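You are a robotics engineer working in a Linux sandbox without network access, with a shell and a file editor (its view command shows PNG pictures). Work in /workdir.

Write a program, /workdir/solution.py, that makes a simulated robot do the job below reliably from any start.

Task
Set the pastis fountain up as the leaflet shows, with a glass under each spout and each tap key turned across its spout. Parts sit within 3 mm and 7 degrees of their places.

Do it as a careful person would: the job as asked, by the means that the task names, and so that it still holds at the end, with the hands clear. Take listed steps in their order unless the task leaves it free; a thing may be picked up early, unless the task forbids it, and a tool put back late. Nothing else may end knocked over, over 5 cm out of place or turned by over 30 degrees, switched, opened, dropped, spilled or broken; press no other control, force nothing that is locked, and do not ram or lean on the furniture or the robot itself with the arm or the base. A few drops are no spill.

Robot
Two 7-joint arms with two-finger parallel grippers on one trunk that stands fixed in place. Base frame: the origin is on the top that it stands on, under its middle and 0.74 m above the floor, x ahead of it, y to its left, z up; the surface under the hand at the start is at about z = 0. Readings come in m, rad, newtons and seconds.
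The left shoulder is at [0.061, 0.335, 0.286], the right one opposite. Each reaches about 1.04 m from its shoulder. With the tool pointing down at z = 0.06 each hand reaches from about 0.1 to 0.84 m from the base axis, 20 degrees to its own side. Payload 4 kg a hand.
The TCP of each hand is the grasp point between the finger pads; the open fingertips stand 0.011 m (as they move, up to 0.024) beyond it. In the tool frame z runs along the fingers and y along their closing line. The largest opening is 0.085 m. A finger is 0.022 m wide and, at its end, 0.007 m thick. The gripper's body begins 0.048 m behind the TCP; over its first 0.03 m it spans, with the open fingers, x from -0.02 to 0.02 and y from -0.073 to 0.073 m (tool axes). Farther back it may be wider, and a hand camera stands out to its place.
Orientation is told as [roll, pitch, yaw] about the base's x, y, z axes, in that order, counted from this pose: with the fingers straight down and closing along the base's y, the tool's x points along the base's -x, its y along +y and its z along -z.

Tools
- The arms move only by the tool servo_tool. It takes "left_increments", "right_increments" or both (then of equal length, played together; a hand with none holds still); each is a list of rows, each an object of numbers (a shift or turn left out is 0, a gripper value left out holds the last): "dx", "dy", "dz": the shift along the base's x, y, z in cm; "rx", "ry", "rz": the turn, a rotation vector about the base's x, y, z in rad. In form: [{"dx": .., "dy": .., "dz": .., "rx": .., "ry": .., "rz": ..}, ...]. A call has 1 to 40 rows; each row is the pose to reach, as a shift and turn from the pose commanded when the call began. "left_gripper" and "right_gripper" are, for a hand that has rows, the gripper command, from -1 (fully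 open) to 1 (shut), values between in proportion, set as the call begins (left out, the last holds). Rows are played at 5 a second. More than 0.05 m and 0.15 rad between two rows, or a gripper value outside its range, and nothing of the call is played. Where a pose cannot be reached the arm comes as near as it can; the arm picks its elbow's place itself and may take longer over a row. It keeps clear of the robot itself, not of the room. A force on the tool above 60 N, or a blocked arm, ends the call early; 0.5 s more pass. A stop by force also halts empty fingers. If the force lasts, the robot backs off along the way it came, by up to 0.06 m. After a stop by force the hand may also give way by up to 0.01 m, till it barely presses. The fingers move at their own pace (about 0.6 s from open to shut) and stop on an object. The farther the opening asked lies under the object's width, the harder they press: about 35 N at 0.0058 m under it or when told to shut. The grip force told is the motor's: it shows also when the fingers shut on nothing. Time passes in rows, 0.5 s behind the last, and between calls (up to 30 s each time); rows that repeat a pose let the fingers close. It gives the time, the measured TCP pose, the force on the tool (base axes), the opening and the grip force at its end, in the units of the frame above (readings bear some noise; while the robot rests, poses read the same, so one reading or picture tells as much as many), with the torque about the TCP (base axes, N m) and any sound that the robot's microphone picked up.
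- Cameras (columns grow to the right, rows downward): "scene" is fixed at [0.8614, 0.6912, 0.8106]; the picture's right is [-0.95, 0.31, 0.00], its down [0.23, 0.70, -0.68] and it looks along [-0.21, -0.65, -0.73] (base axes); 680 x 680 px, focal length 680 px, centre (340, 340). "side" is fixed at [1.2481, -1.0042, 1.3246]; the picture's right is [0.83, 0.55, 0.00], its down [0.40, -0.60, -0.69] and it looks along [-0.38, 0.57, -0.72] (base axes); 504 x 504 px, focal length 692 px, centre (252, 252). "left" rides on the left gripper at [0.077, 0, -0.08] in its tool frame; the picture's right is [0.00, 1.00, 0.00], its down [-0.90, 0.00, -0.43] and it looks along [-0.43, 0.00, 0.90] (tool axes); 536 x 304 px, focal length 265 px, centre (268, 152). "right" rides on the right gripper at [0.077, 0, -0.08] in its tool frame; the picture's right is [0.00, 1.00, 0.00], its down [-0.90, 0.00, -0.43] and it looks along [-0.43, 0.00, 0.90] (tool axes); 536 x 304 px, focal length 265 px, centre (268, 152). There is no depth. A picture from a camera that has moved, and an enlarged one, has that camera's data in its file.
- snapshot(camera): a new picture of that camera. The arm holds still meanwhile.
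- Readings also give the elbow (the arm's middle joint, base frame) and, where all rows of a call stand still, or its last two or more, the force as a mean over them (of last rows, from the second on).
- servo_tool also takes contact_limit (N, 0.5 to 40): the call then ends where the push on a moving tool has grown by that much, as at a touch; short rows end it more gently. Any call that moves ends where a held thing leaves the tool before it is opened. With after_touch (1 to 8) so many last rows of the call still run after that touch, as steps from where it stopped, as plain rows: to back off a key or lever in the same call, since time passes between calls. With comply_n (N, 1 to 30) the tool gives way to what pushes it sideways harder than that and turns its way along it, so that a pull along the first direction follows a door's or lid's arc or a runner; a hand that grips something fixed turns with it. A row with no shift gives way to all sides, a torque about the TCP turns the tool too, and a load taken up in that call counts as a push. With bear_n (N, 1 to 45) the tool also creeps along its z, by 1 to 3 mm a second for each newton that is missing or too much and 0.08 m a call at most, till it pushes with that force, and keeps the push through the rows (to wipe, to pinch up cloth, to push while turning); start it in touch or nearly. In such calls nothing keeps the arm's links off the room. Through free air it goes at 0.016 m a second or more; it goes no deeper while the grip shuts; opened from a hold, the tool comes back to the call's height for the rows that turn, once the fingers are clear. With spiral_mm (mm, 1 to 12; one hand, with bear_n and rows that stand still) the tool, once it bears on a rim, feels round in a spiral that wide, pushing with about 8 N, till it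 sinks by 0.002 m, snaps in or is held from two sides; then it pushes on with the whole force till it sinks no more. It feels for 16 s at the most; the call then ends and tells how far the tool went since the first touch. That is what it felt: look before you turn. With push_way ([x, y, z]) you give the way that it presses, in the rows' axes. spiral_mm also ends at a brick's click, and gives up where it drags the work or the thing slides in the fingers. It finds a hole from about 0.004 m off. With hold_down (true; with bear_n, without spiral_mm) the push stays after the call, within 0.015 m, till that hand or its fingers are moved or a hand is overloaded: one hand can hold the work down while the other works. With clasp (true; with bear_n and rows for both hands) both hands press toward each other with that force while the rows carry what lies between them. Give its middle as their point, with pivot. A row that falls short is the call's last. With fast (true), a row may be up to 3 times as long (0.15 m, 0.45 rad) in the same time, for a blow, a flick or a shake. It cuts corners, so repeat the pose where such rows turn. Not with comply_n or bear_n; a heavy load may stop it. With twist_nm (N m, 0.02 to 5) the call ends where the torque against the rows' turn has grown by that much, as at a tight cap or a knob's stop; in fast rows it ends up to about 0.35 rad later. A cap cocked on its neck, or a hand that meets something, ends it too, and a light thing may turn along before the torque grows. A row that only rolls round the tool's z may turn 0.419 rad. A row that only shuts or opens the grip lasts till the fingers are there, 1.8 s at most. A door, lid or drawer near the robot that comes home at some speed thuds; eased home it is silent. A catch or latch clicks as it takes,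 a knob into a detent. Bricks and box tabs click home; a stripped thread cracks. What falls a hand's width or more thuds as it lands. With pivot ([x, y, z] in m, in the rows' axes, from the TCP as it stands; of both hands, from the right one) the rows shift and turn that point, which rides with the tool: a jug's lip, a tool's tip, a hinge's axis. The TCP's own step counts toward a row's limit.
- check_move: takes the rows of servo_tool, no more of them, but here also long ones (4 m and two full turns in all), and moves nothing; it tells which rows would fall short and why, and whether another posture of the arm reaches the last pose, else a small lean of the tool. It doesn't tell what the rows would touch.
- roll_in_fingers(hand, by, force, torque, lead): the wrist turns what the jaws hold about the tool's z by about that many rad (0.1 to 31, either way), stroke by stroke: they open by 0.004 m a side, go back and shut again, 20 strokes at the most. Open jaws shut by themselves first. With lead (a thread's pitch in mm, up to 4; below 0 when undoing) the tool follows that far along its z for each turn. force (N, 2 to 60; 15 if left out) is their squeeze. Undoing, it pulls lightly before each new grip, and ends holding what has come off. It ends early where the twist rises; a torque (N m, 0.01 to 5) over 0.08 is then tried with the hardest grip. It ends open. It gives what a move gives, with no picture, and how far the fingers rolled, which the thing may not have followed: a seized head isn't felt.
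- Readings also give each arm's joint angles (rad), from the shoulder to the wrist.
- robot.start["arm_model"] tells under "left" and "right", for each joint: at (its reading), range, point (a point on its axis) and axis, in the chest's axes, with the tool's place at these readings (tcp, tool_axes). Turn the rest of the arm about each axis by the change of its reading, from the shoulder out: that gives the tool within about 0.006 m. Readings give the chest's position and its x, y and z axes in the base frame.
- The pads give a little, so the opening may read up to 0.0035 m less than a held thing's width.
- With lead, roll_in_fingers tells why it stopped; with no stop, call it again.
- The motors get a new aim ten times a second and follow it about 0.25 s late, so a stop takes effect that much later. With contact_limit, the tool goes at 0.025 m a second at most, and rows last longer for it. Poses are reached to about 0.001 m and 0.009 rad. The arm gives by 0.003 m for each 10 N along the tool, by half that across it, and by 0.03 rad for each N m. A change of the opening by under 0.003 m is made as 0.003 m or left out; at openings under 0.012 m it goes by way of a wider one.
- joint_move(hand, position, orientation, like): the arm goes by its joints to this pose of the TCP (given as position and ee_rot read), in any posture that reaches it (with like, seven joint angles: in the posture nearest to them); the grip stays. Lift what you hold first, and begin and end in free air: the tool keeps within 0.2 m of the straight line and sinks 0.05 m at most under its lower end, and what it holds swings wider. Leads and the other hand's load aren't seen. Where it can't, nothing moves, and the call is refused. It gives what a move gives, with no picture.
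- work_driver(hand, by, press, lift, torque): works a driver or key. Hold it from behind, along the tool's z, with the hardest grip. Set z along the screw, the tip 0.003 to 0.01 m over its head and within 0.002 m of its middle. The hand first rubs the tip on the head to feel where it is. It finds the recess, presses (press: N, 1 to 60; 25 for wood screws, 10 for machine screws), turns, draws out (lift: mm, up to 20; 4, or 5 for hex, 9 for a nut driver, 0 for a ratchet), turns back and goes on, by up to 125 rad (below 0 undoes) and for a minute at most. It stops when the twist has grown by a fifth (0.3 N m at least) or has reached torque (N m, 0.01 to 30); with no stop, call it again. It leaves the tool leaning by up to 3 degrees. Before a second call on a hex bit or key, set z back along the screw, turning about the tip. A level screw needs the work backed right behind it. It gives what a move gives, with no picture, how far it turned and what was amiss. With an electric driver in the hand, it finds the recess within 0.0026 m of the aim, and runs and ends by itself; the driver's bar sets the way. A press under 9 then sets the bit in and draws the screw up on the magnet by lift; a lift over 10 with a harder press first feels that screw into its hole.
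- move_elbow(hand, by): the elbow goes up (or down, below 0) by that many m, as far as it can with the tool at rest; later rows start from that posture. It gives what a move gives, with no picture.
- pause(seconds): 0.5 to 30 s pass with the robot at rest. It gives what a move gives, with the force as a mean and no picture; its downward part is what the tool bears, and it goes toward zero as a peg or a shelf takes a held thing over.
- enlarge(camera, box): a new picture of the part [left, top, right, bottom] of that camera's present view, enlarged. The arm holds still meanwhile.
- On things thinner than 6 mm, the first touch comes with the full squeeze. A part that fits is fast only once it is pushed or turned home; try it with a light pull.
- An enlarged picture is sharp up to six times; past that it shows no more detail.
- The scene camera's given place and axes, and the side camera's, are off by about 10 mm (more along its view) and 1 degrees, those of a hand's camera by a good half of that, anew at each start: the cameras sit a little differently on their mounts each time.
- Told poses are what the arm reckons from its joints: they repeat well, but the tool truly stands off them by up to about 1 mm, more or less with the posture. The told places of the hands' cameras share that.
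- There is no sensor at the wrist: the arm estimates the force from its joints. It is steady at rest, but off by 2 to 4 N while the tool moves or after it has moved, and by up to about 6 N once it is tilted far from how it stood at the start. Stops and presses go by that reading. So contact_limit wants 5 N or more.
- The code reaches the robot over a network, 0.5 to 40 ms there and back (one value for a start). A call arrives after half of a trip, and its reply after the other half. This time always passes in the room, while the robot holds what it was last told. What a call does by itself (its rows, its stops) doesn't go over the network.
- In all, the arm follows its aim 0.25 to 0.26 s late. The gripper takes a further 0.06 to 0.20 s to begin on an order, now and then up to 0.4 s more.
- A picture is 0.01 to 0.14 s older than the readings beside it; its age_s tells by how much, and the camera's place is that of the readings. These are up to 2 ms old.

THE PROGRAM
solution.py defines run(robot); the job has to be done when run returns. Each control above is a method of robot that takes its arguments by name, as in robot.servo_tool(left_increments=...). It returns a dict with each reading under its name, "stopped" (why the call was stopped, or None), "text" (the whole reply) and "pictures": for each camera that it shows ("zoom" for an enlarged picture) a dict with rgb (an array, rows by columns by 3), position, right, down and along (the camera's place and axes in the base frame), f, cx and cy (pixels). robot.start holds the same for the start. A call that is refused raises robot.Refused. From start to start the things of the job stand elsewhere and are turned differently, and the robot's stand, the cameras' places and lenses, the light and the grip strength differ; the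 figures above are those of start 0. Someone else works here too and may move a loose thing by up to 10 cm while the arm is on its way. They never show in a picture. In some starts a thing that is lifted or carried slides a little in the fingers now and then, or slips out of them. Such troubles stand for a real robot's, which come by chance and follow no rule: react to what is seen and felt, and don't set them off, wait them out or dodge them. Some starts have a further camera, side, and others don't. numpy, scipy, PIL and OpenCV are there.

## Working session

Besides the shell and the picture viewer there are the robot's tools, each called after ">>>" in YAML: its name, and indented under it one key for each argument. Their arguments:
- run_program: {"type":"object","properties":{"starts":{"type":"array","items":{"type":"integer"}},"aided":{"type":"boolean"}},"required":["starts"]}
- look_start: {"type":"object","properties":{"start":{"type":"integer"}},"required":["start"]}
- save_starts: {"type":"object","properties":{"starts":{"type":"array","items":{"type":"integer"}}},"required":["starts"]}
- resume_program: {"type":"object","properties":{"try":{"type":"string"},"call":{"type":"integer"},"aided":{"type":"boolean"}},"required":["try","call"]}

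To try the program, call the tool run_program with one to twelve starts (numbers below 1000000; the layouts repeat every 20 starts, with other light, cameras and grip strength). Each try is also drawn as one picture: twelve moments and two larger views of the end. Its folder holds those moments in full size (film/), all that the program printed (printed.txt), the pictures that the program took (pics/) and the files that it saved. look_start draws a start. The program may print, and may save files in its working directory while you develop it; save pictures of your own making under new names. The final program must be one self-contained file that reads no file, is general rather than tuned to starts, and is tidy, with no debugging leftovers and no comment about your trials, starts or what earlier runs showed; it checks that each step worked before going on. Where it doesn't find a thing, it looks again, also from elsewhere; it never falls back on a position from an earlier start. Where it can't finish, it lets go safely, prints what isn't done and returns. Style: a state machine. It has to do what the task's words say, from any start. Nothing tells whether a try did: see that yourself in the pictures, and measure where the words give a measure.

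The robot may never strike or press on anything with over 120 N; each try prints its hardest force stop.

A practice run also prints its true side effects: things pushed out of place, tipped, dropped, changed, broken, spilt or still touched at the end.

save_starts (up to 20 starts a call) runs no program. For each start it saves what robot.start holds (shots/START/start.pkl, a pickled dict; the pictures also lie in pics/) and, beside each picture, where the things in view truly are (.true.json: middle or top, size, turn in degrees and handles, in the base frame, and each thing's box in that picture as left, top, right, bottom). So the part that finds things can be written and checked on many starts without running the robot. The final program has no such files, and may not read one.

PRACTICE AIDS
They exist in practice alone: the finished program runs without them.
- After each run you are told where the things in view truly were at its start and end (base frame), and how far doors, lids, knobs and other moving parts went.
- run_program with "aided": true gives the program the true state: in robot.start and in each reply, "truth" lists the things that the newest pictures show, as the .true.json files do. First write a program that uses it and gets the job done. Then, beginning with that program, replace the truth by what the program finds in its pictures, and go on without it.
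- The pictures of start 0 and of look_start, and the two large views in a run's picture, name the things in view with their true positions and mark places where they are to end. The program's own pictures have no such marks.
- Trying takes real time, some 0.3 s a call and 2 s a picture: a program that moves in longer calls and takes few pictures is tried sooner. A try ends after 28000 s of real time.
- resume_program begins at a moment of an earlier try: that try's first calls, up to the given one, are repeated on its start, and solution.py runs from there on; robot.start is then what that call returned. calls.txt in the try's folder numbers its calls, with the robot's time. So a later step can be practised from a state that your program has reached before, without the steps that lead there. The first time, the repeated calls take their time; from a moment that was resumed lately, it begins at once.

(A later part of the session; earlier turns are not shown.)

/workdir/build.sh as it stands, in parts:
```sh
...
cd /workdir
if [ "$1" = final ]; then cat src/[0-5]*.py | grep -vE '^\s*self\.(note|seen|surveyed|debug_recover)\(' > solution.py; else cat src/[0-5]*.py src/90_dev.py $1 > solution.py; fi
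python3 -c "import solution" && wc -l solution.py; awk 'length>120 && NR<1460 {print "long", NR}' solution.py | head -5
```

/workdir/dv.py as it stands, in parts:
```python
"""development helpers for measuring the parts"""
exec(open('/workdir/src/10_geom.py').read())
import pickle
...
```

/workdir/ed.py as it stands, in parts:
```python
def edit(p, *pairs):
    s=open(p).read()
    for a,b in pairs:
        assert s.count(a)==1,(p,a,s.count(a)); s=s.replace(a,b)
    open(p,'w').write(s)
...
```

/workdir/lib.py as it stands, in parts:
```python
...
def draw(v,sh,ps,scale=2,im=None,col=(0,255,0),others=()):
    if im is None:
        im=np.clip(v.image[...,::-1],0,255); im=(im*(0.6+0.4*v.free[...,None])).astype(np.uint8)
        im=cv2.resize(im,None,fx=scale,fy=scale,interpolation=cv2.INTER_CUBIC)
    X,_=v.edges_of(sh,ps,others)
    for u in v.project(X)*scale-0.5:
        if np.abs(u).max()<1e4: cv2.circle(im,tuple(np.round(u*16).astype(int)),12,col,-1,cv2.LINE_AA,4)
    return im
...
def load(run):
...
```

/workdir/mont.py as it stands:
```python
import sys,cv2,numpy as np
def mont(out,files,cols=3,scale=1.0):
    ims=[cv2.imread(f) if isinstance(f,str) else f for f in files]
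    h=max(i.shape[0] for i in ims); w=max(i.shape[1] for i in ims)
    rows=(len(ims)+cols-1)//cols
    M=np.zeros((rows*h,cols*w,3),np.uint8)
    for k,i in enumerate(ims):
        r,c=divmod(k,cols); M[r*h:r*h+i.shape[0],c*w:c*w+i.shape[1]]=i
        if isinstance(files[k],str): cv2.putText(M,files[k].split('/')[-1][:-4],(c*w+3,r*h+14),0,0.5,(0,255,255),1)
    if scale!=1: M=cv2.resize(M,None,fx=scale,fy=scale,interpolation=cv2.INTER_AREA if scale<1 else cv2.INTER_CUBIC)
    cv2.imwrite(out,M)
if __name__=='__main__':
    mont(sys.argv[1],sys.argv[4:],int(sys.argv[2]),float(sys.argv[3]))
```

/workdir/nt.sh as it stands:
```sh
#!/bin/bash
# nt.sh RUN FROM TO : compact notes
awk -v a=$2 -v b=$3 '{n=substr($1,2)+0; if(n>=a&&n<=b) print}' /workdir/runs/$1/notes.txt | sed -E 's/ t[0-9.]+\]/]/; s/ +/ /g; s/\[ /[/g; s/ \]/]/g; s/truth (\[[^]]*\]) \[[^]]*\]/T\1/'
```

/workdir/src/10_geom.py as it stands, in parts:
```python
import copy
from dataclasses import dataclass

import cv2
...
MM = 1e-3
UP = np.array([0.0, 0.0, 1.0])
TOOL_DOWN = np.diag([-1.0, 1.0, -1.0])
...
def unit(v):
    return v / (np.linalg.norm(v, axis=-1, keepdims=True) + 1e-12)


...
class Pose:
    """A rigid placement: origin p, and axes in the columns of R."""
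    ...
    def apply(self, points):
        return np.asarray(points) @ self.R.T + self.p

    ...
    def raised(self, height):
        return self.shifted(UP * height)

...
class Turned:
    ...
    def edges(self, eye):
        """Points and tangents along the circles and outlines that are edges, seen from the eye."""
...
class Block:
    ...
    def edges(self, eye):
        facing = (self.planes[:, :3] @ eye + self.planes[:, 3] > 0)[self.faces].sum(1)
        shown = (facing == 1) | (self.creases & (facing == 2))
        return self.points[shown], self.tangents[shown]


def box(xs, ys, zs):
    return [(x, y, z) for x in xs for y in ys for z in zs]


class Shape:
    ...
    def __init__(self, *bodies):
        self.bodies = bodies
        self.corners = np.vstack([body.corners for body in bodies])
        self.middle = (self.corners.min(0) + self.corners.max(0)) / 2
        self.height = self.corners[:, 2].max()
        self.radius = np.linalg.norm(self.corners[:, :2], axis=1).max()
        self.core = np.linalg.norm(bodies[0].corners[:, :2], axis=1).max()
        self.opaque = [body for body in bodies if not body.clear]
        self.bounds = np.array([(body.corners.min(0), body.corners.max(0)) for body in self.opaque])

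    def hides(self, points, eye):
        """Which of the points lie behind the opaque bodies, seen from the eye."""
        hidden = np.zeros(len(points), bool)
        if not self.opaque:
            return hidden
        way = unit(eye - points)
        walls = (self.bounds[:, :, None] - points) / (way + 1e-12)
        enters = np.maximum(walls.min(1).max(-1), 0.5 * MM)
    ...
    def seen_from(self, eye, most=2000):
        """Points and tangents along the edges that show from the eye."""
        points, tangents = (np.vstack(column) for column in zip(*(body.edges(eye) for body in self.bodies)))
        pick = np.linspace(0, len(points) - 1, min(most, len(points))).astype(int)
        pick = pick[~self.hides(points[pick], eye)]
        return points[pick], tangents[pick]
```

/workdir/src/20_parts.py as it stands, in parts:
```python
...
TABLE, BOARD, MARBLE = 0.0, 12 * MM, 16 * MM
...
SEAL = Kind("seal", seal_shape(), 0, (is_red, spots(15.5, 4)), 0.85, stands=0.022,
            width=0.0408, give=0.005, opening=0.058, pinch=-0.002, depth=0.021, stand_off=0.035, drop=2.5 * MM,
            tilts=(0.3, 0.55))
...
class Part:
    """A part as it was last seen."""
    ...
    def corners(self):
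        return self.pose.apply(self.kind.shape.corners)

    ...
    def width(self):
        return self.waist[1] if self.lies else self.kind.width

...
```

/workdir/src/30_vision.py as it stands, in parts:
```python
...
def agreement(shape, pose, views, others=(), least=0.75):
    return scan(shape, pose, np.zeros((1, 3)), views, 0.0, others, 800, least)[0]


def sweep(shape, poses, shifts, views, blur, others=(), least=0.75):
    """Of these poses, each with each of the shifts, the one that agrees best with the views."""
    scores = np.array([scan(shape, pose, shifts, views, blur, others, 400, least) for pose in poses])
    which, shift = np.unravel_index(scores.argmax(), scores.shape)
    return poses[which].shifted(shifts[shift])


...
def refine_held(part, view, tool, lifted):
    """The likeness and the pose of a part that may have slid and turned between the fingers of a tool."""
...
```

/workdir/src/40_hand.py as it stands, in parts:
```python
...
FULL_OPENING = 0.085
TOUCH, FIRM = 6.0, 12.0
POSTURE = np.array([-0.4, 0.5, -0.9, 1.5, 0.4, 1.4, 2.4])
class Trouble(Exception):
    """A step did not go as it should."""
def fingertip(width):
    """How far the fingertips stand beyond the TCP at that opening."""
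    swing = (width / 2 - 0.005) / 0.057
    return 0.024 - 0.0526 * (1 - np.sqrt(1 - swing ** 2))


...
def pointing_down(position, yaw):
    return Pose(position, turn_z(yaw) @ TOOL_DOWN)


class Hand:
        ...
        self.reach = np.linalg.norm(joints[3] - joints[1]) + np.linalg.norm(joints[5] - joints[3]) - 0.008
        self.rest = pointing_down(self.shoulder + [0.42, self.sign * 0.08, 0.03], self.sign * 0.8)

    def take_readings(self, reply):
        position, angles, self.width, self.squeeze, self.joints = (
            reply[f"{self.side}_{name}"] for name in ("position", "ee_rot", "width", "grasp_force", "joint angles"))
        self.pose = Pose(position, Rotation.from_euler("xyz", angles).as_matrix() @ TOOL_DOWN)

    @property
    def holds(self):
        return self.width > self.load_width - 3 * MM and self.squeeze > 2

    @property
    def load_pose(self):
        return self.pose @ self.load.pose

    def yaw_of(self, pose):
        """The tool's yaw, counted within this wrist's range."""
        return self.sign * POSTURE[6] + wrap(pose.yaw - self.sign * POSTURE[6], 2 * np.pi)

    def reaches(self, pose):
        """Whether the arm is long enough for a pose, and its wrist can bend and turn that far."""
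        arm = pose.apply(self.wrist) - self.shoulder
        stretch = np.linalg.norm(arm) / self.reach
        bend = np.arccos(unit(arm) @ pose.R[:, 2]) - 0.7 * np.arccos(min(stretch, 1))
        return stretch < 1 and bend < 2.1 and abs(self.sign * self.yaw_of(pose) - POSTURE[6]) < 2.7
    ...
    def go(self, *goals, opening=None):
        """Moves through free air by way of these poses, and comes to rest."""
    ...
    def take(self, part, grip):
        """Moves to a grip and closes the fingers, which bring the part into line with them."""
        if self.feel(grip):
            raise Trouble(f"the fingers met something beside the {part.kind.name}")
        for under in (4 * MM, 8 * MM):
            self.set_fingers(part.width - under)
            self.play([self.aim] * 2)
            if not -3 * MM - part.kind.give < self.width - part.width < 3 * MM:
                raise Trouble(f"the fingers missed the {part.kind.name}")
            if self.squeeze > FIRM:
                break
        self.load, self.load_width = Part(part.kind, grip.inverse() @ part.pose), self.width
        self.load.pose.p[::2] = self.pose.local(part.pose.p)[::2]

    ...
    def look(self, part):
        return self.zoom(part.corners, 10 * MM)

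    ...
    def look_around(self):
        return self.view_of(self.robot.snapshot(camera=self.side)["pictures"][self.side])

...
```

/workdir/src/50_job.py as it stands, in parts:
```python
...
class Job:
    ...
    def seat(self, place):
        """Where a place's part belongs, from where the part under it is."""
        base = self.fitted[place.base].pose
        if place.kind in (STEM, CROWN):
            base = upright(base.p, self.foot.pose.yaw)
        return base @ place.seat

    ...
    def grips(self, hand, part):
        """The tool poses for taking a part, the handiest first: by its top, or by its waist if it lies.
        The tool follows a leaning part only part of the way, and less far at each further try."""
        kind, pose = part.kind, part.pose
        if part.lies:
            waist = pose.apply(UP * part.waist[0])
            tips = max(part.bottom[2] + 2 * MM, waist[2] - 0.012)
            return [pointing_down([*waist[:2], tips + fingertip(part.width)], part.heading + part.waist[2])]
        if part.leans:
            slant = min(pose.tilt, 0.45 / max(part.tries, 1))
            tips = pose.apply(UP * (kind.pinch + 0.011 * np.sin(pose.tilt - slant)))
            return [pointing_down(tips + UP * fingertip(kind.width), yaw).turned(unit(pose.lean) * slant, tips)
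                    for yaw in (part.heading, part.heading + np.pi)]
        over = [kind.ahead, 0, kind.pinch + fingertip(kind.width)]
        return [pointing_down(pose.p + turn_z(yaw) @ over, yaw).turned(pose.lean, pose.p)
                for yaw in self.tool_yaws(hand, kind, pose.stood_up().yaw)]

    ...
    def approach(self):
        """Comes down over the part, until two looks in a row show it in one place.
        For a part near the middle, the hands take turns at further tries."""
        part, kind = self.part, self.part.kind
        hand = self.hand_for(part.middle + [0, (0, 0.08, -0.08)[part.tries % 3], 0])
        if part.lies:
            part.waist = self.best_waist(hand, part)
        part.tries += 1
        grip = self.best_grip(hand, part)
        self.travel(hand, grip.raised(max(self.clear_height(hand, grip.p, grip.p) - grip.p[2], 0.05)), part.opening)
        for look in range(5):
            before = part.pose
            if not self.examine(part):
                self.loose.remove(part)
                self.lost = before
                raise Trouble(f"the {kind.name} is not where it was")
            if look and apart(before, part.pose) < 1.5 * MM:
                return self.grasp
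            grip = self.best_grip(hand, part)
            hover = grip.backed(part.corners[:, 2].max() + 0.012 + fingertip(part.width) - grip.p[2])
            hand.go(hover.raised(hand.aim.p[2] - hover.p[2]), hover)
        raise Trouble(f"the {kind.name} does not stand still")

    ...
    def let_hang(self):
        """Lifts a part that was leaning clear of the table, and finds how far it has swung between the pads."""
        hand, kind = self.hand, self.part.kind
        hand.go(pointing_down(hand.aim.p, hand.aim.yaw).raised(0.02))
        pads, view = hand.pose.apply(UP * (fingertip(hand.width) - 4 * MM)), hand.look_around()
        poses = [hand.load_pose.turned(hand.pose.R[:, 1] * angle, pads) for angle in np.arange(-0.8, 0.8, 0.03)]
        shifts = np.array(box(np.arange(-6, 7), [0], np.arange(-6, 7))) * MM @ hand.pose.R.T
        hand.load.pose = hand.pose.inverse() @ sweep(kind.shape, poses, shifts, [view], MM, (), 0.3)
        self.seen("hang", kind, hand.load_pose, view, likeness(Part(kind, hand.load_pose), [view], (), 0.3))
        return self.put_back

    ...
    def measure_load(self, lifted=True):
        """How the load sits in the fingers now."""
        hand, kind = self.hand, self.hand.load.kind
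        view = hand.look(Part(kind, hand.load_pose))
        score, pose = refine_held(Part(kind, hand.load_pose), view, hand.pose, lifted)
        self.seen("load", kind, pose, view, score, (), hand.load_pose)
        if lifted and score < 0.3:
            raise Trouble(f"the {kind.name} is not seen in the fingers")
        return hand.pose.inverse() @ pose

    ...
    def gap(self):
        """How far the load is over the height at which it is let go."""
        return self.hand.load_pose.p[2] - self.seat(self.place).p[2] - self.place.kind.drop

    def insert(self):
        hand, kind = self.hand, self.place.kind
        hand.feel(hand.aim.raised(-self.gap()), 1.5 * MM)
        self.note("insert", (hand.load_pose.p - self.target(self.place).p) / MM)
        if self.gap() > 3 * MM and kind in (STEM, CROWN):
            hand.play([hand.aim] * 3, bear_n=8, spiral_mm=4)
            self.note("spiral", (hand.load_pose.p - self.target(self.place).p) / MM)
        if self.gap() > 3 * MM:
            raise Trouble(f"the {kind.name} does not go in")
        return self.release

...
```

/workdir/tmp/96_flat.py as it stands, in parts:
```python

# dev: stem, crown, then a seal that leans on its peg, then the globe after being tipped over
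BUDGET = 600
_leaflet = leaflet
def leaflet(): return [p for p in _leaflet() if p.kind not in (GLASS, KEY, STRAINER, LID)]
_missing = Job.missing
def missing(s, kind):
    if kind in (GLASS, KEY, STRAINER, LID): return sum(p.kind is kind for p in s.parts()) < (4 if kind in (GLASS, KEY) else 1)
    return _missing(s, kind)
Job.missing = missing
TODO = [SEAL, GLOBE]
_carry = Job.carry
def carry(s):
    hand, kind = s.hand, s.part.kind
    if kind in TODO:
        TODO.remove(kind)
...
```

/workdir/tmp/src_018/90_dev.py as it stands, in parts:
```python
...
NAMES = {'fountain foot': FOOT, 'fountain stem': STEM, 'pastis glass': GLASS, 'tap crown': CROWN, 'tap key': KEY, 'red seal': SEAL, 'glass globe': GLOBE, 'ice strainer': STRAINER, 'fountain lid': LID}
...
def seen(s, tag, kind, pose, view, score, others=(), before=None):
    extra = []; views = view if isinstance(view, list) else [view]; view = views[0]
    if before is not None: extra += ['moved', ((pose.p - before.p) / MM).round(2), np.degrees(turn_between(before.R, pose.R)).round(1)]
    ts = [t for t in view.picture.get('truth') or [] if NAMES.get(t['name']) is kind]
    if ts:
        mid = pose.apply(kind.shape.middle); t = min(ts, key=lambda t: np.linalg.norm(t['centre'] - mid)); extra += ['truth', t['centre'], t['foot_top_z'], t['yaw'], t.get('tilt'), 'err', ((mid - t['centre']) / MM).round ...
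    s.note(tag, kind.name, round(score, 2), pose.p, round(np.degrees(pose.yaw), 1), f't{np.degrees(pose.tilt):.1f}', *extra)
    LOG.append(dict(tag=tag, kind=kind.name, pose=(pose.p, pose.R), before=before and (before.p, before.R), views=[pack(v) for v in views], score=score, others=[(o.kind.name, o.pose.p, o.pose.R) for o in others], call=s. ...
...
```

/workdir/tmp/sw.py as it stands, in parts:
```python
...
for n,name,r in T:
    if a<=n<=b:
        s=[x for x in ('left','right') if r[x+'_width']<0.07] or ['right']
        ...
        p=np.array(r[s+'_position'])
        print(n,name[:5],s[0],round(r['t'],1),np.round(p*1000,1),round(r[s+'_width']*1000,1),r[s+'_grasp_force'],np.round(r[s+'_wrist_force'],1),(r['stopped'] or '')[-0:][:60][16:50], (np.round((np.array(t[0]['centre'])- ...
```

```bash
cd /workdir && sed -i "s/    if a<=n<=b:/    if a<=n<=b and 'left_width' in r:/; s/,t\[0\].get('size'),t\[0\].get('tilt'))/,t[0].get('tilt'))/" tmp/sw.py; python3 tmp/sw.py 026_start0 128 133; python3 tmp/sw.py 026_start0 151 161;  python3 tmp/sw.py 026_start0 186 196; python3 tmp/sw.py 026_start3 131 146
```

```text
129 servo r 250.8 [ 516.2 -168.3   31.6] 58.3 0.0 [-1.   0.7  1.9]  (array([ -0.,  -1., -17.]), 0)
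130 servo r 252.7 [ 516.8 -167.7   34.7] 38.1 10.9 [-1.4 -0.4  6.9]  (array([  0.,  -0., -21.]), 0)
131 servo r 254.1 [ 516.8 -167.5   35.2] 33.5 22.9 [-2.2 -0.4  8.5]  (array([  0.,  -1., -21.]), 0)
133 servo r 255.0 [ 515.2 -167.9   55.9] 34.4 0.1 [-1.1  1.2 -2.1]  (right hand): the held thing left (array([ -0.,  -1., -41.]), 0)
152 servo r 313.8 [ 514.5 -167.    45.3] 38.4 4.9 [-1.1  0.7 -0.1]  (right hand): the held thing left (array([  1.,  -1., -22.]), 1)
153 servo r 315.1 [ 514.3 -167.3   85.4] 38.4 4.5 [-0.2  0.9 -0.5]  (array([  1.,  -1., -22.]), 1)
154 servo r 319.3 [596.4  14.6 198.1] 38.4 4.1 [-0.3 -0.7  1.2]  (array([  1.,  -1., -22.]), 1)
156 servo r 320.7 [584.2  47.6 192.3] 38.4 4.2 [-1.1 -0.3  0.2]  (array([  1.,  -2., -22.]), 1)
158 servo r 322.7 [580.9  49.3 187.1] 38.4 4.7 [ 0.1 -0.3  0.8]  (array([  0.,   1., -22.]), 4)
160 servo r 327.4 [582.   49.2 171.1] 41.2 20.8 [-1.6  0.7  0.5] 7 (right hand): the force on the t (array([  0.,  -0., -21.]), 36)
161 servo r 328.7 [580.7  47.3 212.1] 41.2 21.0 [-1.   0.  -0.1]  (array([  0.,  -0., -21.]), 36)
187 servo r 370.3 [ 515.8 -171.3   56.7] 36.3 5.5 [-0.7  0.5 -2.3]  (right hand): the held thing left (array([  0.,  -1., -21.]), 0)
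188 servo r 371.6 [ 515.5 -171.4   97.1] 36.3 5.2 [ 0.   0.6 -0.4]  (array([  1.,  -1., -20.]), 0)
189 servo r 375.8 [595.3  14.4 198.5] 36.3 5.6 [-0.3 -1.2 -0.4]  (array([ -0.,  -0., -21.]), 0)
191 servo r 377.3 [585.2  47.2 192.5] 36.3 5.2 [-1.2  0.6  0.8]  (array([ -0.,  -0., -21.]), 0)
193 servo r 379.3 [582.6  50.3 185.8] 36.3 6.2 [-0.3  0.2  1. ]  (array([ -1.,   1., -21.]), 4)
195 servo r 382.9 [582.2  50.5 176.6] 36.3 6.0 [0.  0.3 3.6] 2 (right hand): the force on the t (array([ -0.,   0., -20.]), 2)
196 servo r 384.2 [583.5  48.4 216.4] 36.3 5.2 [-0.9  0.3 -0.6]  (array([ -1.,   1., -20.]), 2)
132 servo r 260.3 [ 510.1 -172.4   50.2] 58.0 0.1 [0.7 0.1 1.7]  (array([ -0.,  -1., -35.]), 0)
134 servo r 262.6 [ 509.8 -171.9   32.1] 58.0 0.0 [0.6 0.1 1.4]  (array([  0.,  -1., -18.]), 0)
135 servo r 263.5 [ 510.1 -171.6   35.5] 36.9 14.6 [-0.1  0.2  5.8]  (array([ -0.,  -1., -22.]), 0)
136 servo r 264.9 [ 509.4 -172.    35.7] 34.1 0.1 [-0.1  1.2  6.4]  (array([ -0.,  -1., -22.]), 0)
137 servo r 266.7 [ 510.3 -172.1   35.6] 35.1 5.6 [-0.4  0.3  8. ]  (array([ -0.,  -1., -22.]), 0)
138 servo r 268.1 [ 510.7 -171.9   35.6] 35.1 5.4 [ 0.3  1.4 10.2]  (array([  0.,  -0., -22.]), 0)
140 servo r 269.3 [ 509.8 -172.3   57.6] 35.6 9.1 [ 0.8 -0.7 -0.6]  (array([  0.,  -1., -21.]), 0)
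141 servo r 273.9 [589.6  10.5 196.8] 35.6 10.1 [-0.3 -0.9  0. ]  (array([  0.,  -1., -21.]), 0)
143 servo r 275.4 [577.   43.1 191.1] 35.6 9.9 [ 0.7 -0.1 -0.5]  (array([  1.,  -0., -21.]), 0)
145 servo r 277.3 [574.8  46.6 186.8] 35.6 9.4 [ 0.8 -0.3  0. ]  (array([ -1.,   1., -21.]), 5)
```

```bash
cd /workdir && cat > tmp/sq.py <<'E'
import sys; sys.path.insert(0,'.')
from lib import *
from dataclasses import replace
class Squashed(Shape):
    def __init__(s, shape, scale):
        super().__init__(*shape.bodies); s.whole=shape; s.scale=np.array(scale)
    def seen_from(s, eye, most=2000):
        p,t=s.whole.seen_from(eye/s.scale, most); return p*s.scale, unit(t*s.scale)
ims=[]
for run in ('026_start0','026_start3','026_start4','026_start9'):
    L=load(run); T=pickle.load(open(f'runs/{run}/trace.pkl','rb')); k=0
    for l in L:
        if l['tag']=='load' and l['kind'] is SEAL:
            r=[r for n,_,r in T if n<=l['call'] and 'left_width' in r][-1]
            s='left' if r['left_width']<0.07 else 'right'; w=r[s+'_width']
            if w>0.0395: continue
            tool=Pose(r[s+'_position'],Rotation.from_euler('xyz',r[s+'_ee_rot']).as_matrix()@TOOL_DOWN)
            t=[o for o in l['views'][0].picture['truth'] if o['name']=='red seal'][0]
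            if t.get('tilt',0)>6 or t['centre'][2]<0.1: continue
            k+=1
            if k>3: break
            p0=Pose(np.array(t['centre'])-[0,0,0.0025],tool.R@TOOL_DOWN); best=[]
            for sx in np.arange(0.96,1.2,0.02):
                for sy in np.arange(0.76,1.0,0.02):
                    sh=Squashed(SEAL.shape,[sx,sy,1]); v=l['views']
                    p=sweep(sh,[p0],np.array(box(np.arange(-2,2.1,.5),np.arange(-2,2.1,.5),[0]))*MM,v,0.4*MM,(),0.3)
                    best.append((agreement(sh,p,v,(),0.3),sx,sy,p))
            a,sx,sy,p=max(best,key=lambda b:b[0])
            print(run,l['call'],round(w*1000,1),round(a,2),round(sx,2),round(sy,2),((p.p-p0.p)*1000).round(1))
            if len(ims)<6 and k<3: ims.append(draw(l['views'][0],Squashed(SEAL.shape,[sx,sy,1]),p,scale=1))
cv2.imwrite('tmp/m.png',np.vstack([np.hstack(ims[:3]),np.hstack(ims[3:6])]))
E
timeout 500 python3 tmp/sq.py
```

```text
026_start0 157 38.4 0.8 1.0 0.92 [-0.5  1.5  0. ]
026_start0 159 38.4 0.77 1.0 0.92 [0. 1. 0.]
026_start0 192 36.3 0.76 1.0 0.92 [0.  0.5 0. ]
026_start3 144 35.6 0.72 1.02 0.86 [-0.5  0.   0. ]
026_start3 146 35.6 0.73 1.0 0.86 [-0.5  1.   0. ]
026_start3 151 35.6 0.75 1.0 0.86 [-1.   1.5  0. ]
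026_start4 145 36.0 0.78 1.0 0.84 [0.  0.5 0. ]
026_start4 148 36.0 0.77 0.98 0.86 [0.5 0.5 0. ]
026_start4 153 36.0 0.83 0.98 0.86 [0.  0.5 0. ]
026_start9 146 35.5 0.75 0.98 0.9 [0.5 0.5 0. ]
026_start9 149 35.5 0.79 1.0 0.88 [0. 0. 0.]
026_start9 154 35.5 0.75 1.0 0.9 [0. 0. 0.]
```

View /workdir/tmp/m.png

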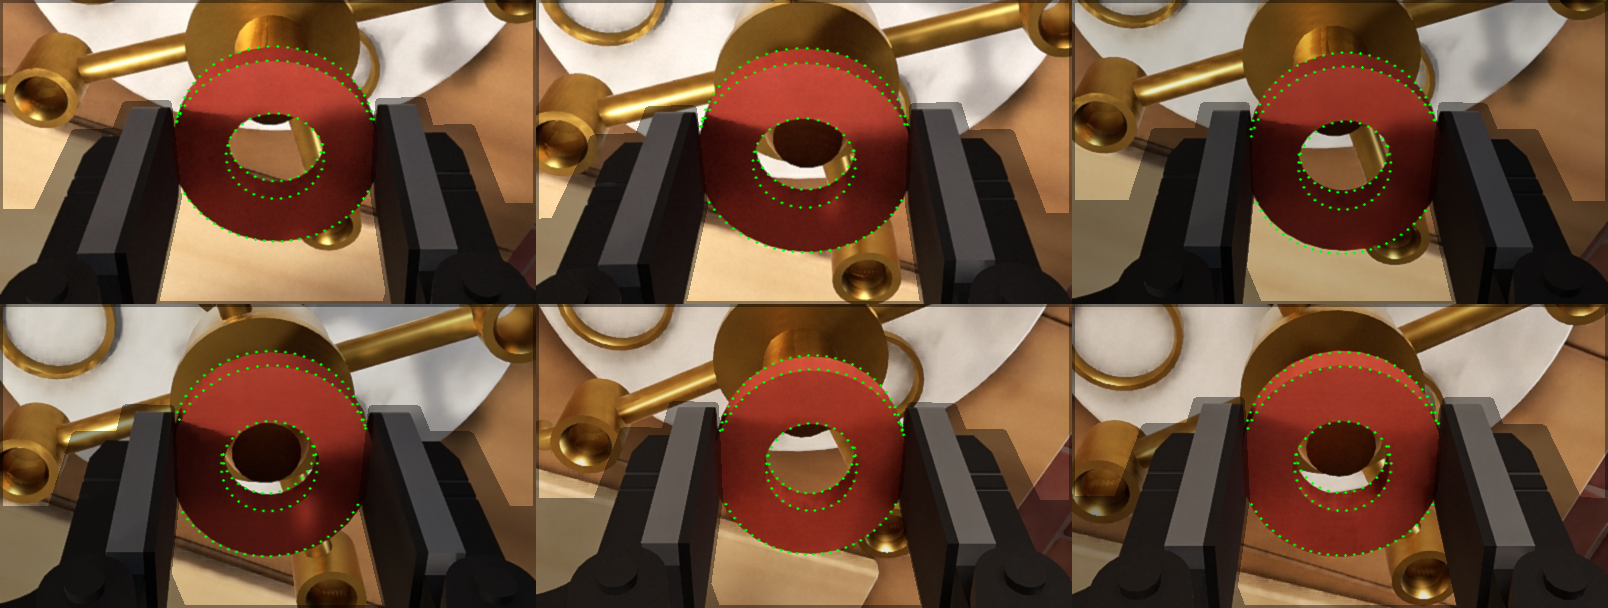

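```bash
cd /workdir && cp -r src tmp/src_027 && cat > tmp/e1.py <<'E'
from ed import *
edit('src/10_geom.py',
("from dataclasses import dataclass\n","from dataclasses import dataclass, replace\n"),
("""        self.bounds = np.array([(body.corners.min(0), body.corners.max(0)) for body in self.opaque])
""","""        self.bounds = np.array([(body.corners.min(0), body.corners.max(0)) for body in self.opaque])
        self.warp = np.eye(3)

    def squashed(self, way, share):
        \"\"\"The shape as it looks when it is pressed along a way to that share of its width.\"\"\"
        shape = copy.copy(self)
        shape.warp = np.eye(3) - (1 - share) * np.outer(way, way)
        return shape
"""),
("""        points, tangents = (np.vstack(column) for column in zip(*(body.edges(eye) for body in self.bodies)))
""","""        eye = np.linalg.solve(self.warp, eye)
        points, tangents = (np.vstack(column) for column in zip(*(body.edges(eye) for body in self.bodies)))
"""),
("        return points[pick], tangents[pick]\n","        return points[pick] @ self.warp, tangents[pick] @ self.warp\n"))
edit('src/40_hand.py',
("""    def yaw_of(self, pose):""","""    @property
    def held(self):
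        \"\"\"The load where it is now, in the shape that the fingers have given it.\"\"\"
        kind = self.load.kind
        if kind.give:
            share = min(1, (self.width + MM) / (2 * kind.shape.radius))
            kind = replace(kind, shape=kind.shape.squashed(self.load.pose.R[1], share))
        return Part(kind, self.load_pose)

    def yaw_of(self, pose):"""),
("            if self.squeeze > FIRM:\n","            if self.squeeze > (GENTLE if part.kind.give else FIRM):\n"),
("TOUCH, FIRM = 6.0, 12.0","GENTLE, TOUCH, FIRM = 3.5, 6.0, 12.0"))
edit('src/50_job.py',
("""        over = [kind.ahead, 0, kind.pinch + fingertip(kind.width)]
""","""        pinch = kind.pinch if pose.p[2] > MARBLE + 2 * MM else max(kind.pinch, 0.8 * MM)
        over = [kind.ahead, 0, pinch + fingertip(kind.width)]
"""),
("""        hand, kind = self.hand, self.part.kind
        hand.go(pointing_down(hand.aim.p, hand.aim.yaw).raised(0.02))
        pads, view = hand.pose.apply(UP * (fingertip(hand.width) - 4 * MM)), hand.look_around()
""","""        hand = self.hand
        hand.go(pointing_down(hand.aim.p, hand.aim.yaw).raised(0.02))
        pads, view, kind = hand.pose.apply(UP * (fingertip(hand.width) - 4 * MM)), hand.look_around(), hand.held.kind
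"""),
("""        view = hand.look(Part(kind, hand.load_pose))
        score, pose = refine_held(Part(kind, hand.load_pose), view, hand.pose, lifted)
""","""        view = hand.look(hand.held)
        score, pose = refine_held(hand.held, view, hand.pose, lifted)
"""),
("""        hand, kind = self.hand, self.hand.load.kind
        view = hand.look(hand.held)""","""        hand, kind = self.hand, self.hand.held.kind
        view = hand.look(hand.held)"""),
("""        if self.gap() > 3 * MM:
            raise Trouble(f"the {kind.name} does not go in")""","""        if self.gap() > (kind.depth - kind.drop - 2 * MM if kind.give else 3 * MM):
            raise Trouble(f"the {kind.name} does not go in")"""),
("""    def insert(self):
""","""    def insert(self):
        \"\"\"Lowers the load to its seat. A squashed ring need only enter: it slides home as it springs back.\"\"\"
"""))
edit('src/90_dev.py',("if NAMES.get(t['name']) is kind]","if t['name'] in NAMES and NAMES[t['name']].name == kind.name]"))
E
PYTHONPATH=. python3 tmp/e1.py && ./build.sh tmp/96_flat.py
```

```text
1637 solution.py
```

>>> run_program:
  starts: [0,3,4,9]
  aided: true

```text
start 0: the program ran to its end; ended at 438 s after 217 calls; force stops 0; side effects: none; picture: runs/027_start0/film.png
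truly, at the start (base frame, m): fountain foot middle [0.583, 0.046, 0.021], turned 81.0 degrees; fountain stem middle [0.698, -0.144, 0.063], turned 90.0 degrees; pastis glass middle [0.507, 0.435, 0.049], turned 86.0 degrees; pastis glass middle [0.698, -0.322, 0.049], turned 90.0 degrees; pastis glass middle [0.698, -0.232, 0.049], turned 90.0 degrees; pastis glass middle [0.596, 0.429, 0.049], turned 86.0 degrees; tap crown middle [0.555, -0.182, 0.035], turned 90.0 degrees; tap key middle [0.716, 0.425, 0.033], turned 86.0 degrees; tap key middle [0.615, -0.317, 0.033], turned 90.0 degrees; tap key middle [0.555, -0.317, 0.033], turned 90.0 degrees; tap key middle [0.682, 0.367, 0.033], turned 86.0 degrees; red seal middle [0.485, -0.307, 0.025], turned 90.0 degrees; glass globe middle [0.522, 0.299, 0.067], turned 86.0 degrees; ice strainer middle [0.631, 0.256, 0.033], turned 86.0 degrees; fountain lid middle [0.712, 0.294, 0.03], turned 86.0 degrees; fountain leaflet middle [0.302, -0.111, 0.133], turned 91.0 degrees
truly, at the end (base frame, m): fountain foot middle [0.583, 0.046, 0.021], turned 81.0 degrees; fountain stem middle [0.583, 0.046, 0.071], turned 81.0 degrees; pastis glass middle [0.506, 0.435, 0.049], turned 86.0 degrees; pastis glass middle [0.698, -0.322, 0.049], turned 90.0 degrees; pastis glass middle [0.698, -0.232, 0.049], turned 90.0 degrees; pastis glass middle [0.596, 0.429, 0.049], turned 86.0 degrees; tap crown middle [0.583, 0.046, 0.131], turned 81.0 degrees; tap key middle [0.716, 0.425, 0.033], turned 86.0 degrees; tap key middle [0.615, -0.317, 0.033], turned 90.0 degrees; tap key middle [0.555, -0.317, 0.033], turned 90.0 degrees; tap key middle [0.682, 0.367, 0.033], turned 86.0 degrees; red seal middle [0.583, 0.047, 0.136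], turned 166.0 degrees; glass globe middle [0.583, 0.046, 0.193], turned 56.0 degrees; ice strainer middle [0.631, 0.256, 0.033], turned 86.0 degrees; fountain lid middle [0.712, 0.294, 0.03], turned 86.0 degrees; dark fountain parts board middle [0.605, 0.338, 0.015], turned 86.0 degrees
TIP seal 97
carry: the seal has left the fingers
   at call 98
   |121| stopped in row 10 (right hand): the force on the tool changed by as much as was asked; the commanded pose now lies on the row's line, as far along as the tool got
   |130| stopped in row 2 (right hand): the held thing left the tool; the commanded pose is now the measured one
TIP globe 161
carry: the globe has left the fingers
   at call 162
The fountain is set up.

start 3: the program ran to its end; ended at 502 s after 236 calls; force stops 0; side effects: none; picture: runs/027_start3/film.png
truly, at the start (base frame, m): fountain foot middle [0.577, 0.043, 0.021], turned 86.0 degrees; fountain stem middle [0.69, -0.145, 0.063], turned 90.0 degrees; pastis glass middle [0.444, 0.436, 0.049], turned 90.0 degrees; pastis glass middle [0.69, -0.323, 0.049], turned 90.0 degrees; pastis glass middle [0.69, -0.233, 0.049], turned 90.0 degrees; pastis glass middle [0.534, 0.436, 0.049], turned 90.0 degrees; tap crown middle [0.547, -0.183, 0.035], turned 90.0 degrees; tap key middle [0.654, 0.44, 0.033], turned 90.0 degrees; tap key middle [0.607, -0.318, 0.033], turned 90.0 degrees; tap key middle [0.547, -0.318, 0.033], turned 90.0 degrees; tap key middle [0.624, 0.381, 0.033], turned 90.0 degrees; red seal middle [0.477, -0.308, 0.025], turned 90.0 degrees; glass globe middle [0.469, 0.301, 0.067], turned 90.0 degrees; ice strainer middle [0.58, 0.266, 0.033], turned 90.0 degrees; fountain lid middle [0.659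, 0.309, 0.03], turned 90.0 degrees; fountain leaflet middle [0.294, -0.144, 0.133], turned 98.0 degrees
truly, at the end (base frame, m): fountain foot middle [0.577, 0.043, 0.021], turned 86.0 degrees; fountain stem middle [0.577, 0.043, 0.071], turned 86.0 degrees; pastis glass middle [0.444, 0.44, 0.049], turned 90.0 degrees; pastis glass middle [0.69, -0.323, 0.049], turned 90.0 degrees; pastis glass middle [0.69, -0.233, 0.049], turned 90.0 degrees; pastis glass middle [0.534, 0.436, 0.049], turned 90.0 degrees; tap crown middle [0.577, 0.043, 0.131], turned 86.0 degrees; tap key middle [0.654, 0.44, 0.033], turned 90.0 degrees; tap key middle [0.607, -0.318, 0.033], turned 90.0 degrees; tap key middle [0.547, -0.318, 0.033], turned 90.0 degrees; tap key middle [0.624, 0.381, 0.033], turned 90.0 degrees; red seal middle [0.578, 0.043, 0.136], turned -68.0 degrees; glass globe middle [0.577, 0.044, 0.193], turned -79.0 degrees; ice strainer middle [0.581, 0.266, 0.033], turned 90.0 degrees; fountain lid middle [0.659, 0.309, 0.03], turned 90.0 degrees; dark fountain parts board middle [0.549, 0.346, 0.015], turned 90.0 degrees
TIP seal 92
carry: the seal has left the fingers
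   at call 93
   |131| stopped in row 3 (right hand): the held thing left the tool; the commanded pose is now the measured one
grasp: the seal has left the fingers
   at call 131
   |150| stopped in row 2 (right hand): the held thing left the tool; the commanded pose is now the measured one
TIP globe 179
carry: the globe has left the fingers
   at call 180
The fountain is set up.

start 4: the program ran to its end; ended at 445 s after 217 calls; force stops 0; side effects: none; picture: runs/027_start4/film.png
truly, at the start (base frame, m): fountain foot middle [0.609, 0.053, 0.021], turned 92.0 degrees; fountain stem middle [0.687, -0.153, 0.063], turned 93.0 degrees; pastis glass middle [0.449, 0.414, 0.049], turned 96.0 degrees; pastis glass middle [0.696, -0.331, 0.049], turned 93.0 degrees; pastis glass middle [0.692, -0.241, 0.049], turned 93.0 degrees; pastis glass middle [0.539, 0.424, 0.049], turned 96.0 degrees; tap crown middle [0.546, -0.198, 0.035], turned 93.0 degrees; tap key middle [0.658, 0.441, 0.033], turned 96.0 degrees; tap key middle [0.613, -0.33, 0.033], turned 93.0 degrees; tap key middle [0.553, -0.333, 0.033], turned 93.0 degrees; tap key middle [0.634, 0.379, 0.033], turned 96.0 degrees; red seal middle [0.483, -0.327, 0.025], turned 93.0 degrees; glass globe middle [0.489, 0.283, 0.067], turned 96.0 degrees; ice strainer middle [0.604, 0.26, 0.033], turned 96.0 degrees; fountain lid middle [0.677, 0.312, 0.03], turned 96.0 degrees; fountain leaflet middle [0.299, -0.123, 0.133], turned 94.0 degrees
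truly, at the end (base frame, m): fountain foot middle [0.609, 0.053, 0.021], turned 92.0 degrees; fountain stem middle [0.609, 0.053, 0.071], turned 92.0 degrees; pastis glass middle [0.443, 0.411, 0.049], turned 120.0 degrees; pastis glass middle [0.696, -0.331, 0.049], turned 93.0 degrees; pastis glass middle [0.692, -0.241, 0.049], turned 93.0 degrees; pastis glass middle [0.538, 0.425, 0.049], turned 93.0 degrees; tap crown middle [0.609, 0.053, 0.131], turned 92.0 degrees; tap key middle [0.658, 0.441, 0.033], turned 96.0 degrees; tap key middle [0.613, -0.33, 0.033], turned 93.0 degrees; tap key middle [0.553, -0.333, 0.033], turned 93.0 degrees; tap key middle [0.634, 0.379, 0.033], turned 96.0 degrees; red seal middle [0.608, 0.054, 0.136], turned 175.0 degrees; glass globe middle [0.609, 0.053, 0.193], turned -79.0 degrees; ice strainer middle [0.604, 0.26, 0.033], turned 96.0 degrees; fountain lid middle [0.677, 0.312, 0.03], turned 96.0 degrees; dark fountain parts board middle [0.563, 0.336, 0.015], turned 96.0 degrees
TIP seal 94
carry: the seal has left the fingers
   at call 95
TIP globe 156
carry: the globe has left the fingers
   at call 157
The fountain is set up.

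start 9: the program ran to its end; ended at 438 s after 224 calls; force stops 0; side effects: fountain glass0 broken; picture: runs/027_start9/film.png
truly, at the start (base frame, m): fountain foot middle [0.568, 0.049, 0.021], turned 87.0 degrees; fountain stem middle [0.687, -0.133, 0.063], turned 95.0 degrees; pastis glass middle [0.502, 0.431, 0.049], turned 87.0 degrees; pastis glass middle [0.702, -0.311, 0.049], turned 95.0 degrees; pastis glass middle [0.695, -0.221, 0.049], turned 95.0 degrees; pastis glass middle [0.592, 0.427, 0.049], turned 87.0 degrees; tap crown middle [0.548, -0.183, 0.035], turned 95.0 degrees; tap key middle [0.712, 0.426, 0.033], turned 87.0 degrees; tap key middle [0.619, -0.312, 0.033], turned 95.0 degrees; tap key middle [0.559, -0.317, 0.033], turned 95.0 degrees; tap key middle [0.679, 0.367, 0.033], turned 87.0 degrees; red seal middle [0.488, -0.313, 0.025], turned 95.0 degrees; glass globe middle [0.52, 0.295, 0.067], turned 87.0 degrees; ice strainer middle [0.63, 0.255, 0.033], turned 87.0 degrees; fountain lid middle [0.71, 0.295, 0.03], turned 87.0 degrees; fountain leaflet middle [0.295, -0.163, 0.133], turned 96.0 degrees
truly, at the end (base frame, m): fountain foot middle [0.568, 0.049, 0.021], turned 87.0 degrees; fountain stem middle [0.568, 0.048, 0.071], turned 87.0 degrees; pastis glass middle [8.88, 0.069, -60.73], turned 144.0 degrees; pastis glass middle [0.702, -0.311, 0.049], turned 95.0 degrees; pastis glass middle [0.695, -0.221, 0.049], turned 95.0 degrees; pastis glass middle [0.591, 0.427, 0.049], turned 85.0 degrees; tap crown middle [0.569, 0.049, 0.131], turned 87.0 degrees; tap key middle [0.712, 0.426, 0.033], turned 87.0 degrees; tap key middle [0.619, -0.312, 0.033], turned 95.0 degrees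; tap key middle [0.559, -0.317, 0.033], turned 95.0 degrees; tap key middle [0.679, 0.367, 0.033], turned 87.0 degrees; red seal middle [0.569, 0.049, 0.136], turned 154.0 degrees; glass globe middle [0.569, 0.048, 0.193], turned -79.0 degrees; ice strainer middle [0.63, 0.255, 0.033], turned 87.0 degrees; fountain lid middle [0.71, 0.295, 0.03], turned 87.0 degrees; dark fountain parts board middle [0.602, 0.336, 0.015], turned 87.0 degrees
TIP seal 107
carry: the seal has left the fingers
   at call 108
TIP globe 169
carry: the globe has left the fingers
   at call 170
   |192| heard: crash
The fountain is set up.
```

```bash
cd /workdir; ./nt.sh 027_start9 168 224 | cut -c1-190; sed -n 184,200p runs/027_start9/calls.txt | cut -c1-150; ls runs/027_start9/pics | tail -22 | grep png | tr '\n' ' '; ls runs/027_start9/film
```

```text
[170] recover at [0.496 0.3516 0.1261] 0.0851 0.1
[180] study globe 0.97 [0.5304 0.3085 0.0293] -173.7 t53.4 T[0.526, 0.352, 0.062] 120.0 53 err [-0.8 0.4 0.2]
[183] examine globe 0.99 [0.5304 0.3086 0.0293] -173.7 t53.4 T[0.526, 0.352, 0.062] 120.0 53 err [-0.8 0.4 0.2]
[187] examine globe 1.31 [0.531 0.3083 0.0293] -173.7 t53.4 T[0.526, 0.352, 0.062] 120.0 53 err [-0.2 0.2 0.1]
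[193] hang globe 0.75 [0.5206 0.3976 0.0282] -173.3 t0.3 T[0.522, 0.4, 0.086] 108.0 2 err [-1.4 -2.7 -2.8]
[201] examine globe 1.02 [0.4948 0.2871 0.012] 0.0 t0.0 T[0.495, 0.287, 0.067] -79.0 0 err [-0.2 0.1 0.]
[203] examine globe 1.02 [0.4948 0.2872 0.012] -0.0 t0.0 T[0.495, 0.287, 0.067] -79.0 0 err [-0.2 0.2 0.]
[207] load globe 0.98 [0.4947 0.287 0.0122] 0.1 t0.2 moved [-0.06 0.18 -0.01] [-0.1 -0.2 0.] T[0.495, 0.287, 0.067] -79.0 0 err [-0.5 0.1 0.2]
[210] sight crown 1.31 [0.5681 0.0494 0.108] 87.1 t0.0 moved [-1.52 1.16 -0.] [-0. 0. 0.] T[0.569, 0.049, 0.131] 87.0 0 err [-0.9 0.4 -0.]
[212] load globe 0.96 [0.5677 0.0492 0.1682] 0.1 t0.1 moved [0.12 0.03 -0.25] [-0.1 -0. 0.] T[0.569, 0.048, 0.223] -79.0 0 err [-1.4 1.2 0.2]
[214] load globe 0.98 [0.568 0.0488 0.156] 0.1 t0.1 moved [0.02 0.02 -0.01] [0. -0. -0.] T[0.569, 0.048, 0.211] -79.0 0 err [-1.1 0.9 0.]
[215] insert [0.2455 -0.8614 0.1251]
[218] check globe 1.0 [0.5679 0.049 0.1377] 87.1 t0.1 moved [-0.18 -0.45 -0.31] [-0. 0. 0.] T[0.569, 0.048, 0.193] -79.0 0 err [-1.1 1. -0.3]
[220] check crown 0.83 [0.568 0.0493 0.1079] 87.1 t0.1 moved [-1.18 1.05 -0.12] [-0.1 0. 0.] T[0.569, 0.049, 0.131] 87.0 0 err [-1. 0.4 -0.1]
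[223] check crown 0.85 [0.5698 0.0483 0.1078] 87.0 t0.0 moved [0.62 0.05 -0.21] [-0. -0. -0.] T[0.569, 0.049, 0.131] 87.0 0 err [0.8 -0.7 -0.2]
184 366.3 s servo_tool
185 371.6 s servo_tool
186 372.5 s servo_tool
187 372.6 s enlarge
188 376.2 s servo_tool
189 377.6 s servo_tool
190 378.5 s servo_tool
191 379.6 s servo_tool
192 381.6 s servo_tool
193 381.6 s snapshot
194 387.4 s servo_tool
195 392.8 s servo_tool
196 393.5 s servo_tool
197 396.2 s servo_tool
198 397.2 s servo_tool
199 398.3 s servo_tool
200 400.1 s servo_tool
215_zoom.png 221_left.png 230_zoom.png 232_zoom.png 236_zoom.png 239_zoom.png 242_zoom.png 244_zoom.png 248_zoom.png 250_zoom.png 253_zoom.png 00_0s.png
01_27s.png
02_48s.png
03_83s.png
04_118s.png
05_146s.png
06_166s.png
07_222s.png
08_261s.png
09_312s.png
10_393s.png
11_438s.png
```

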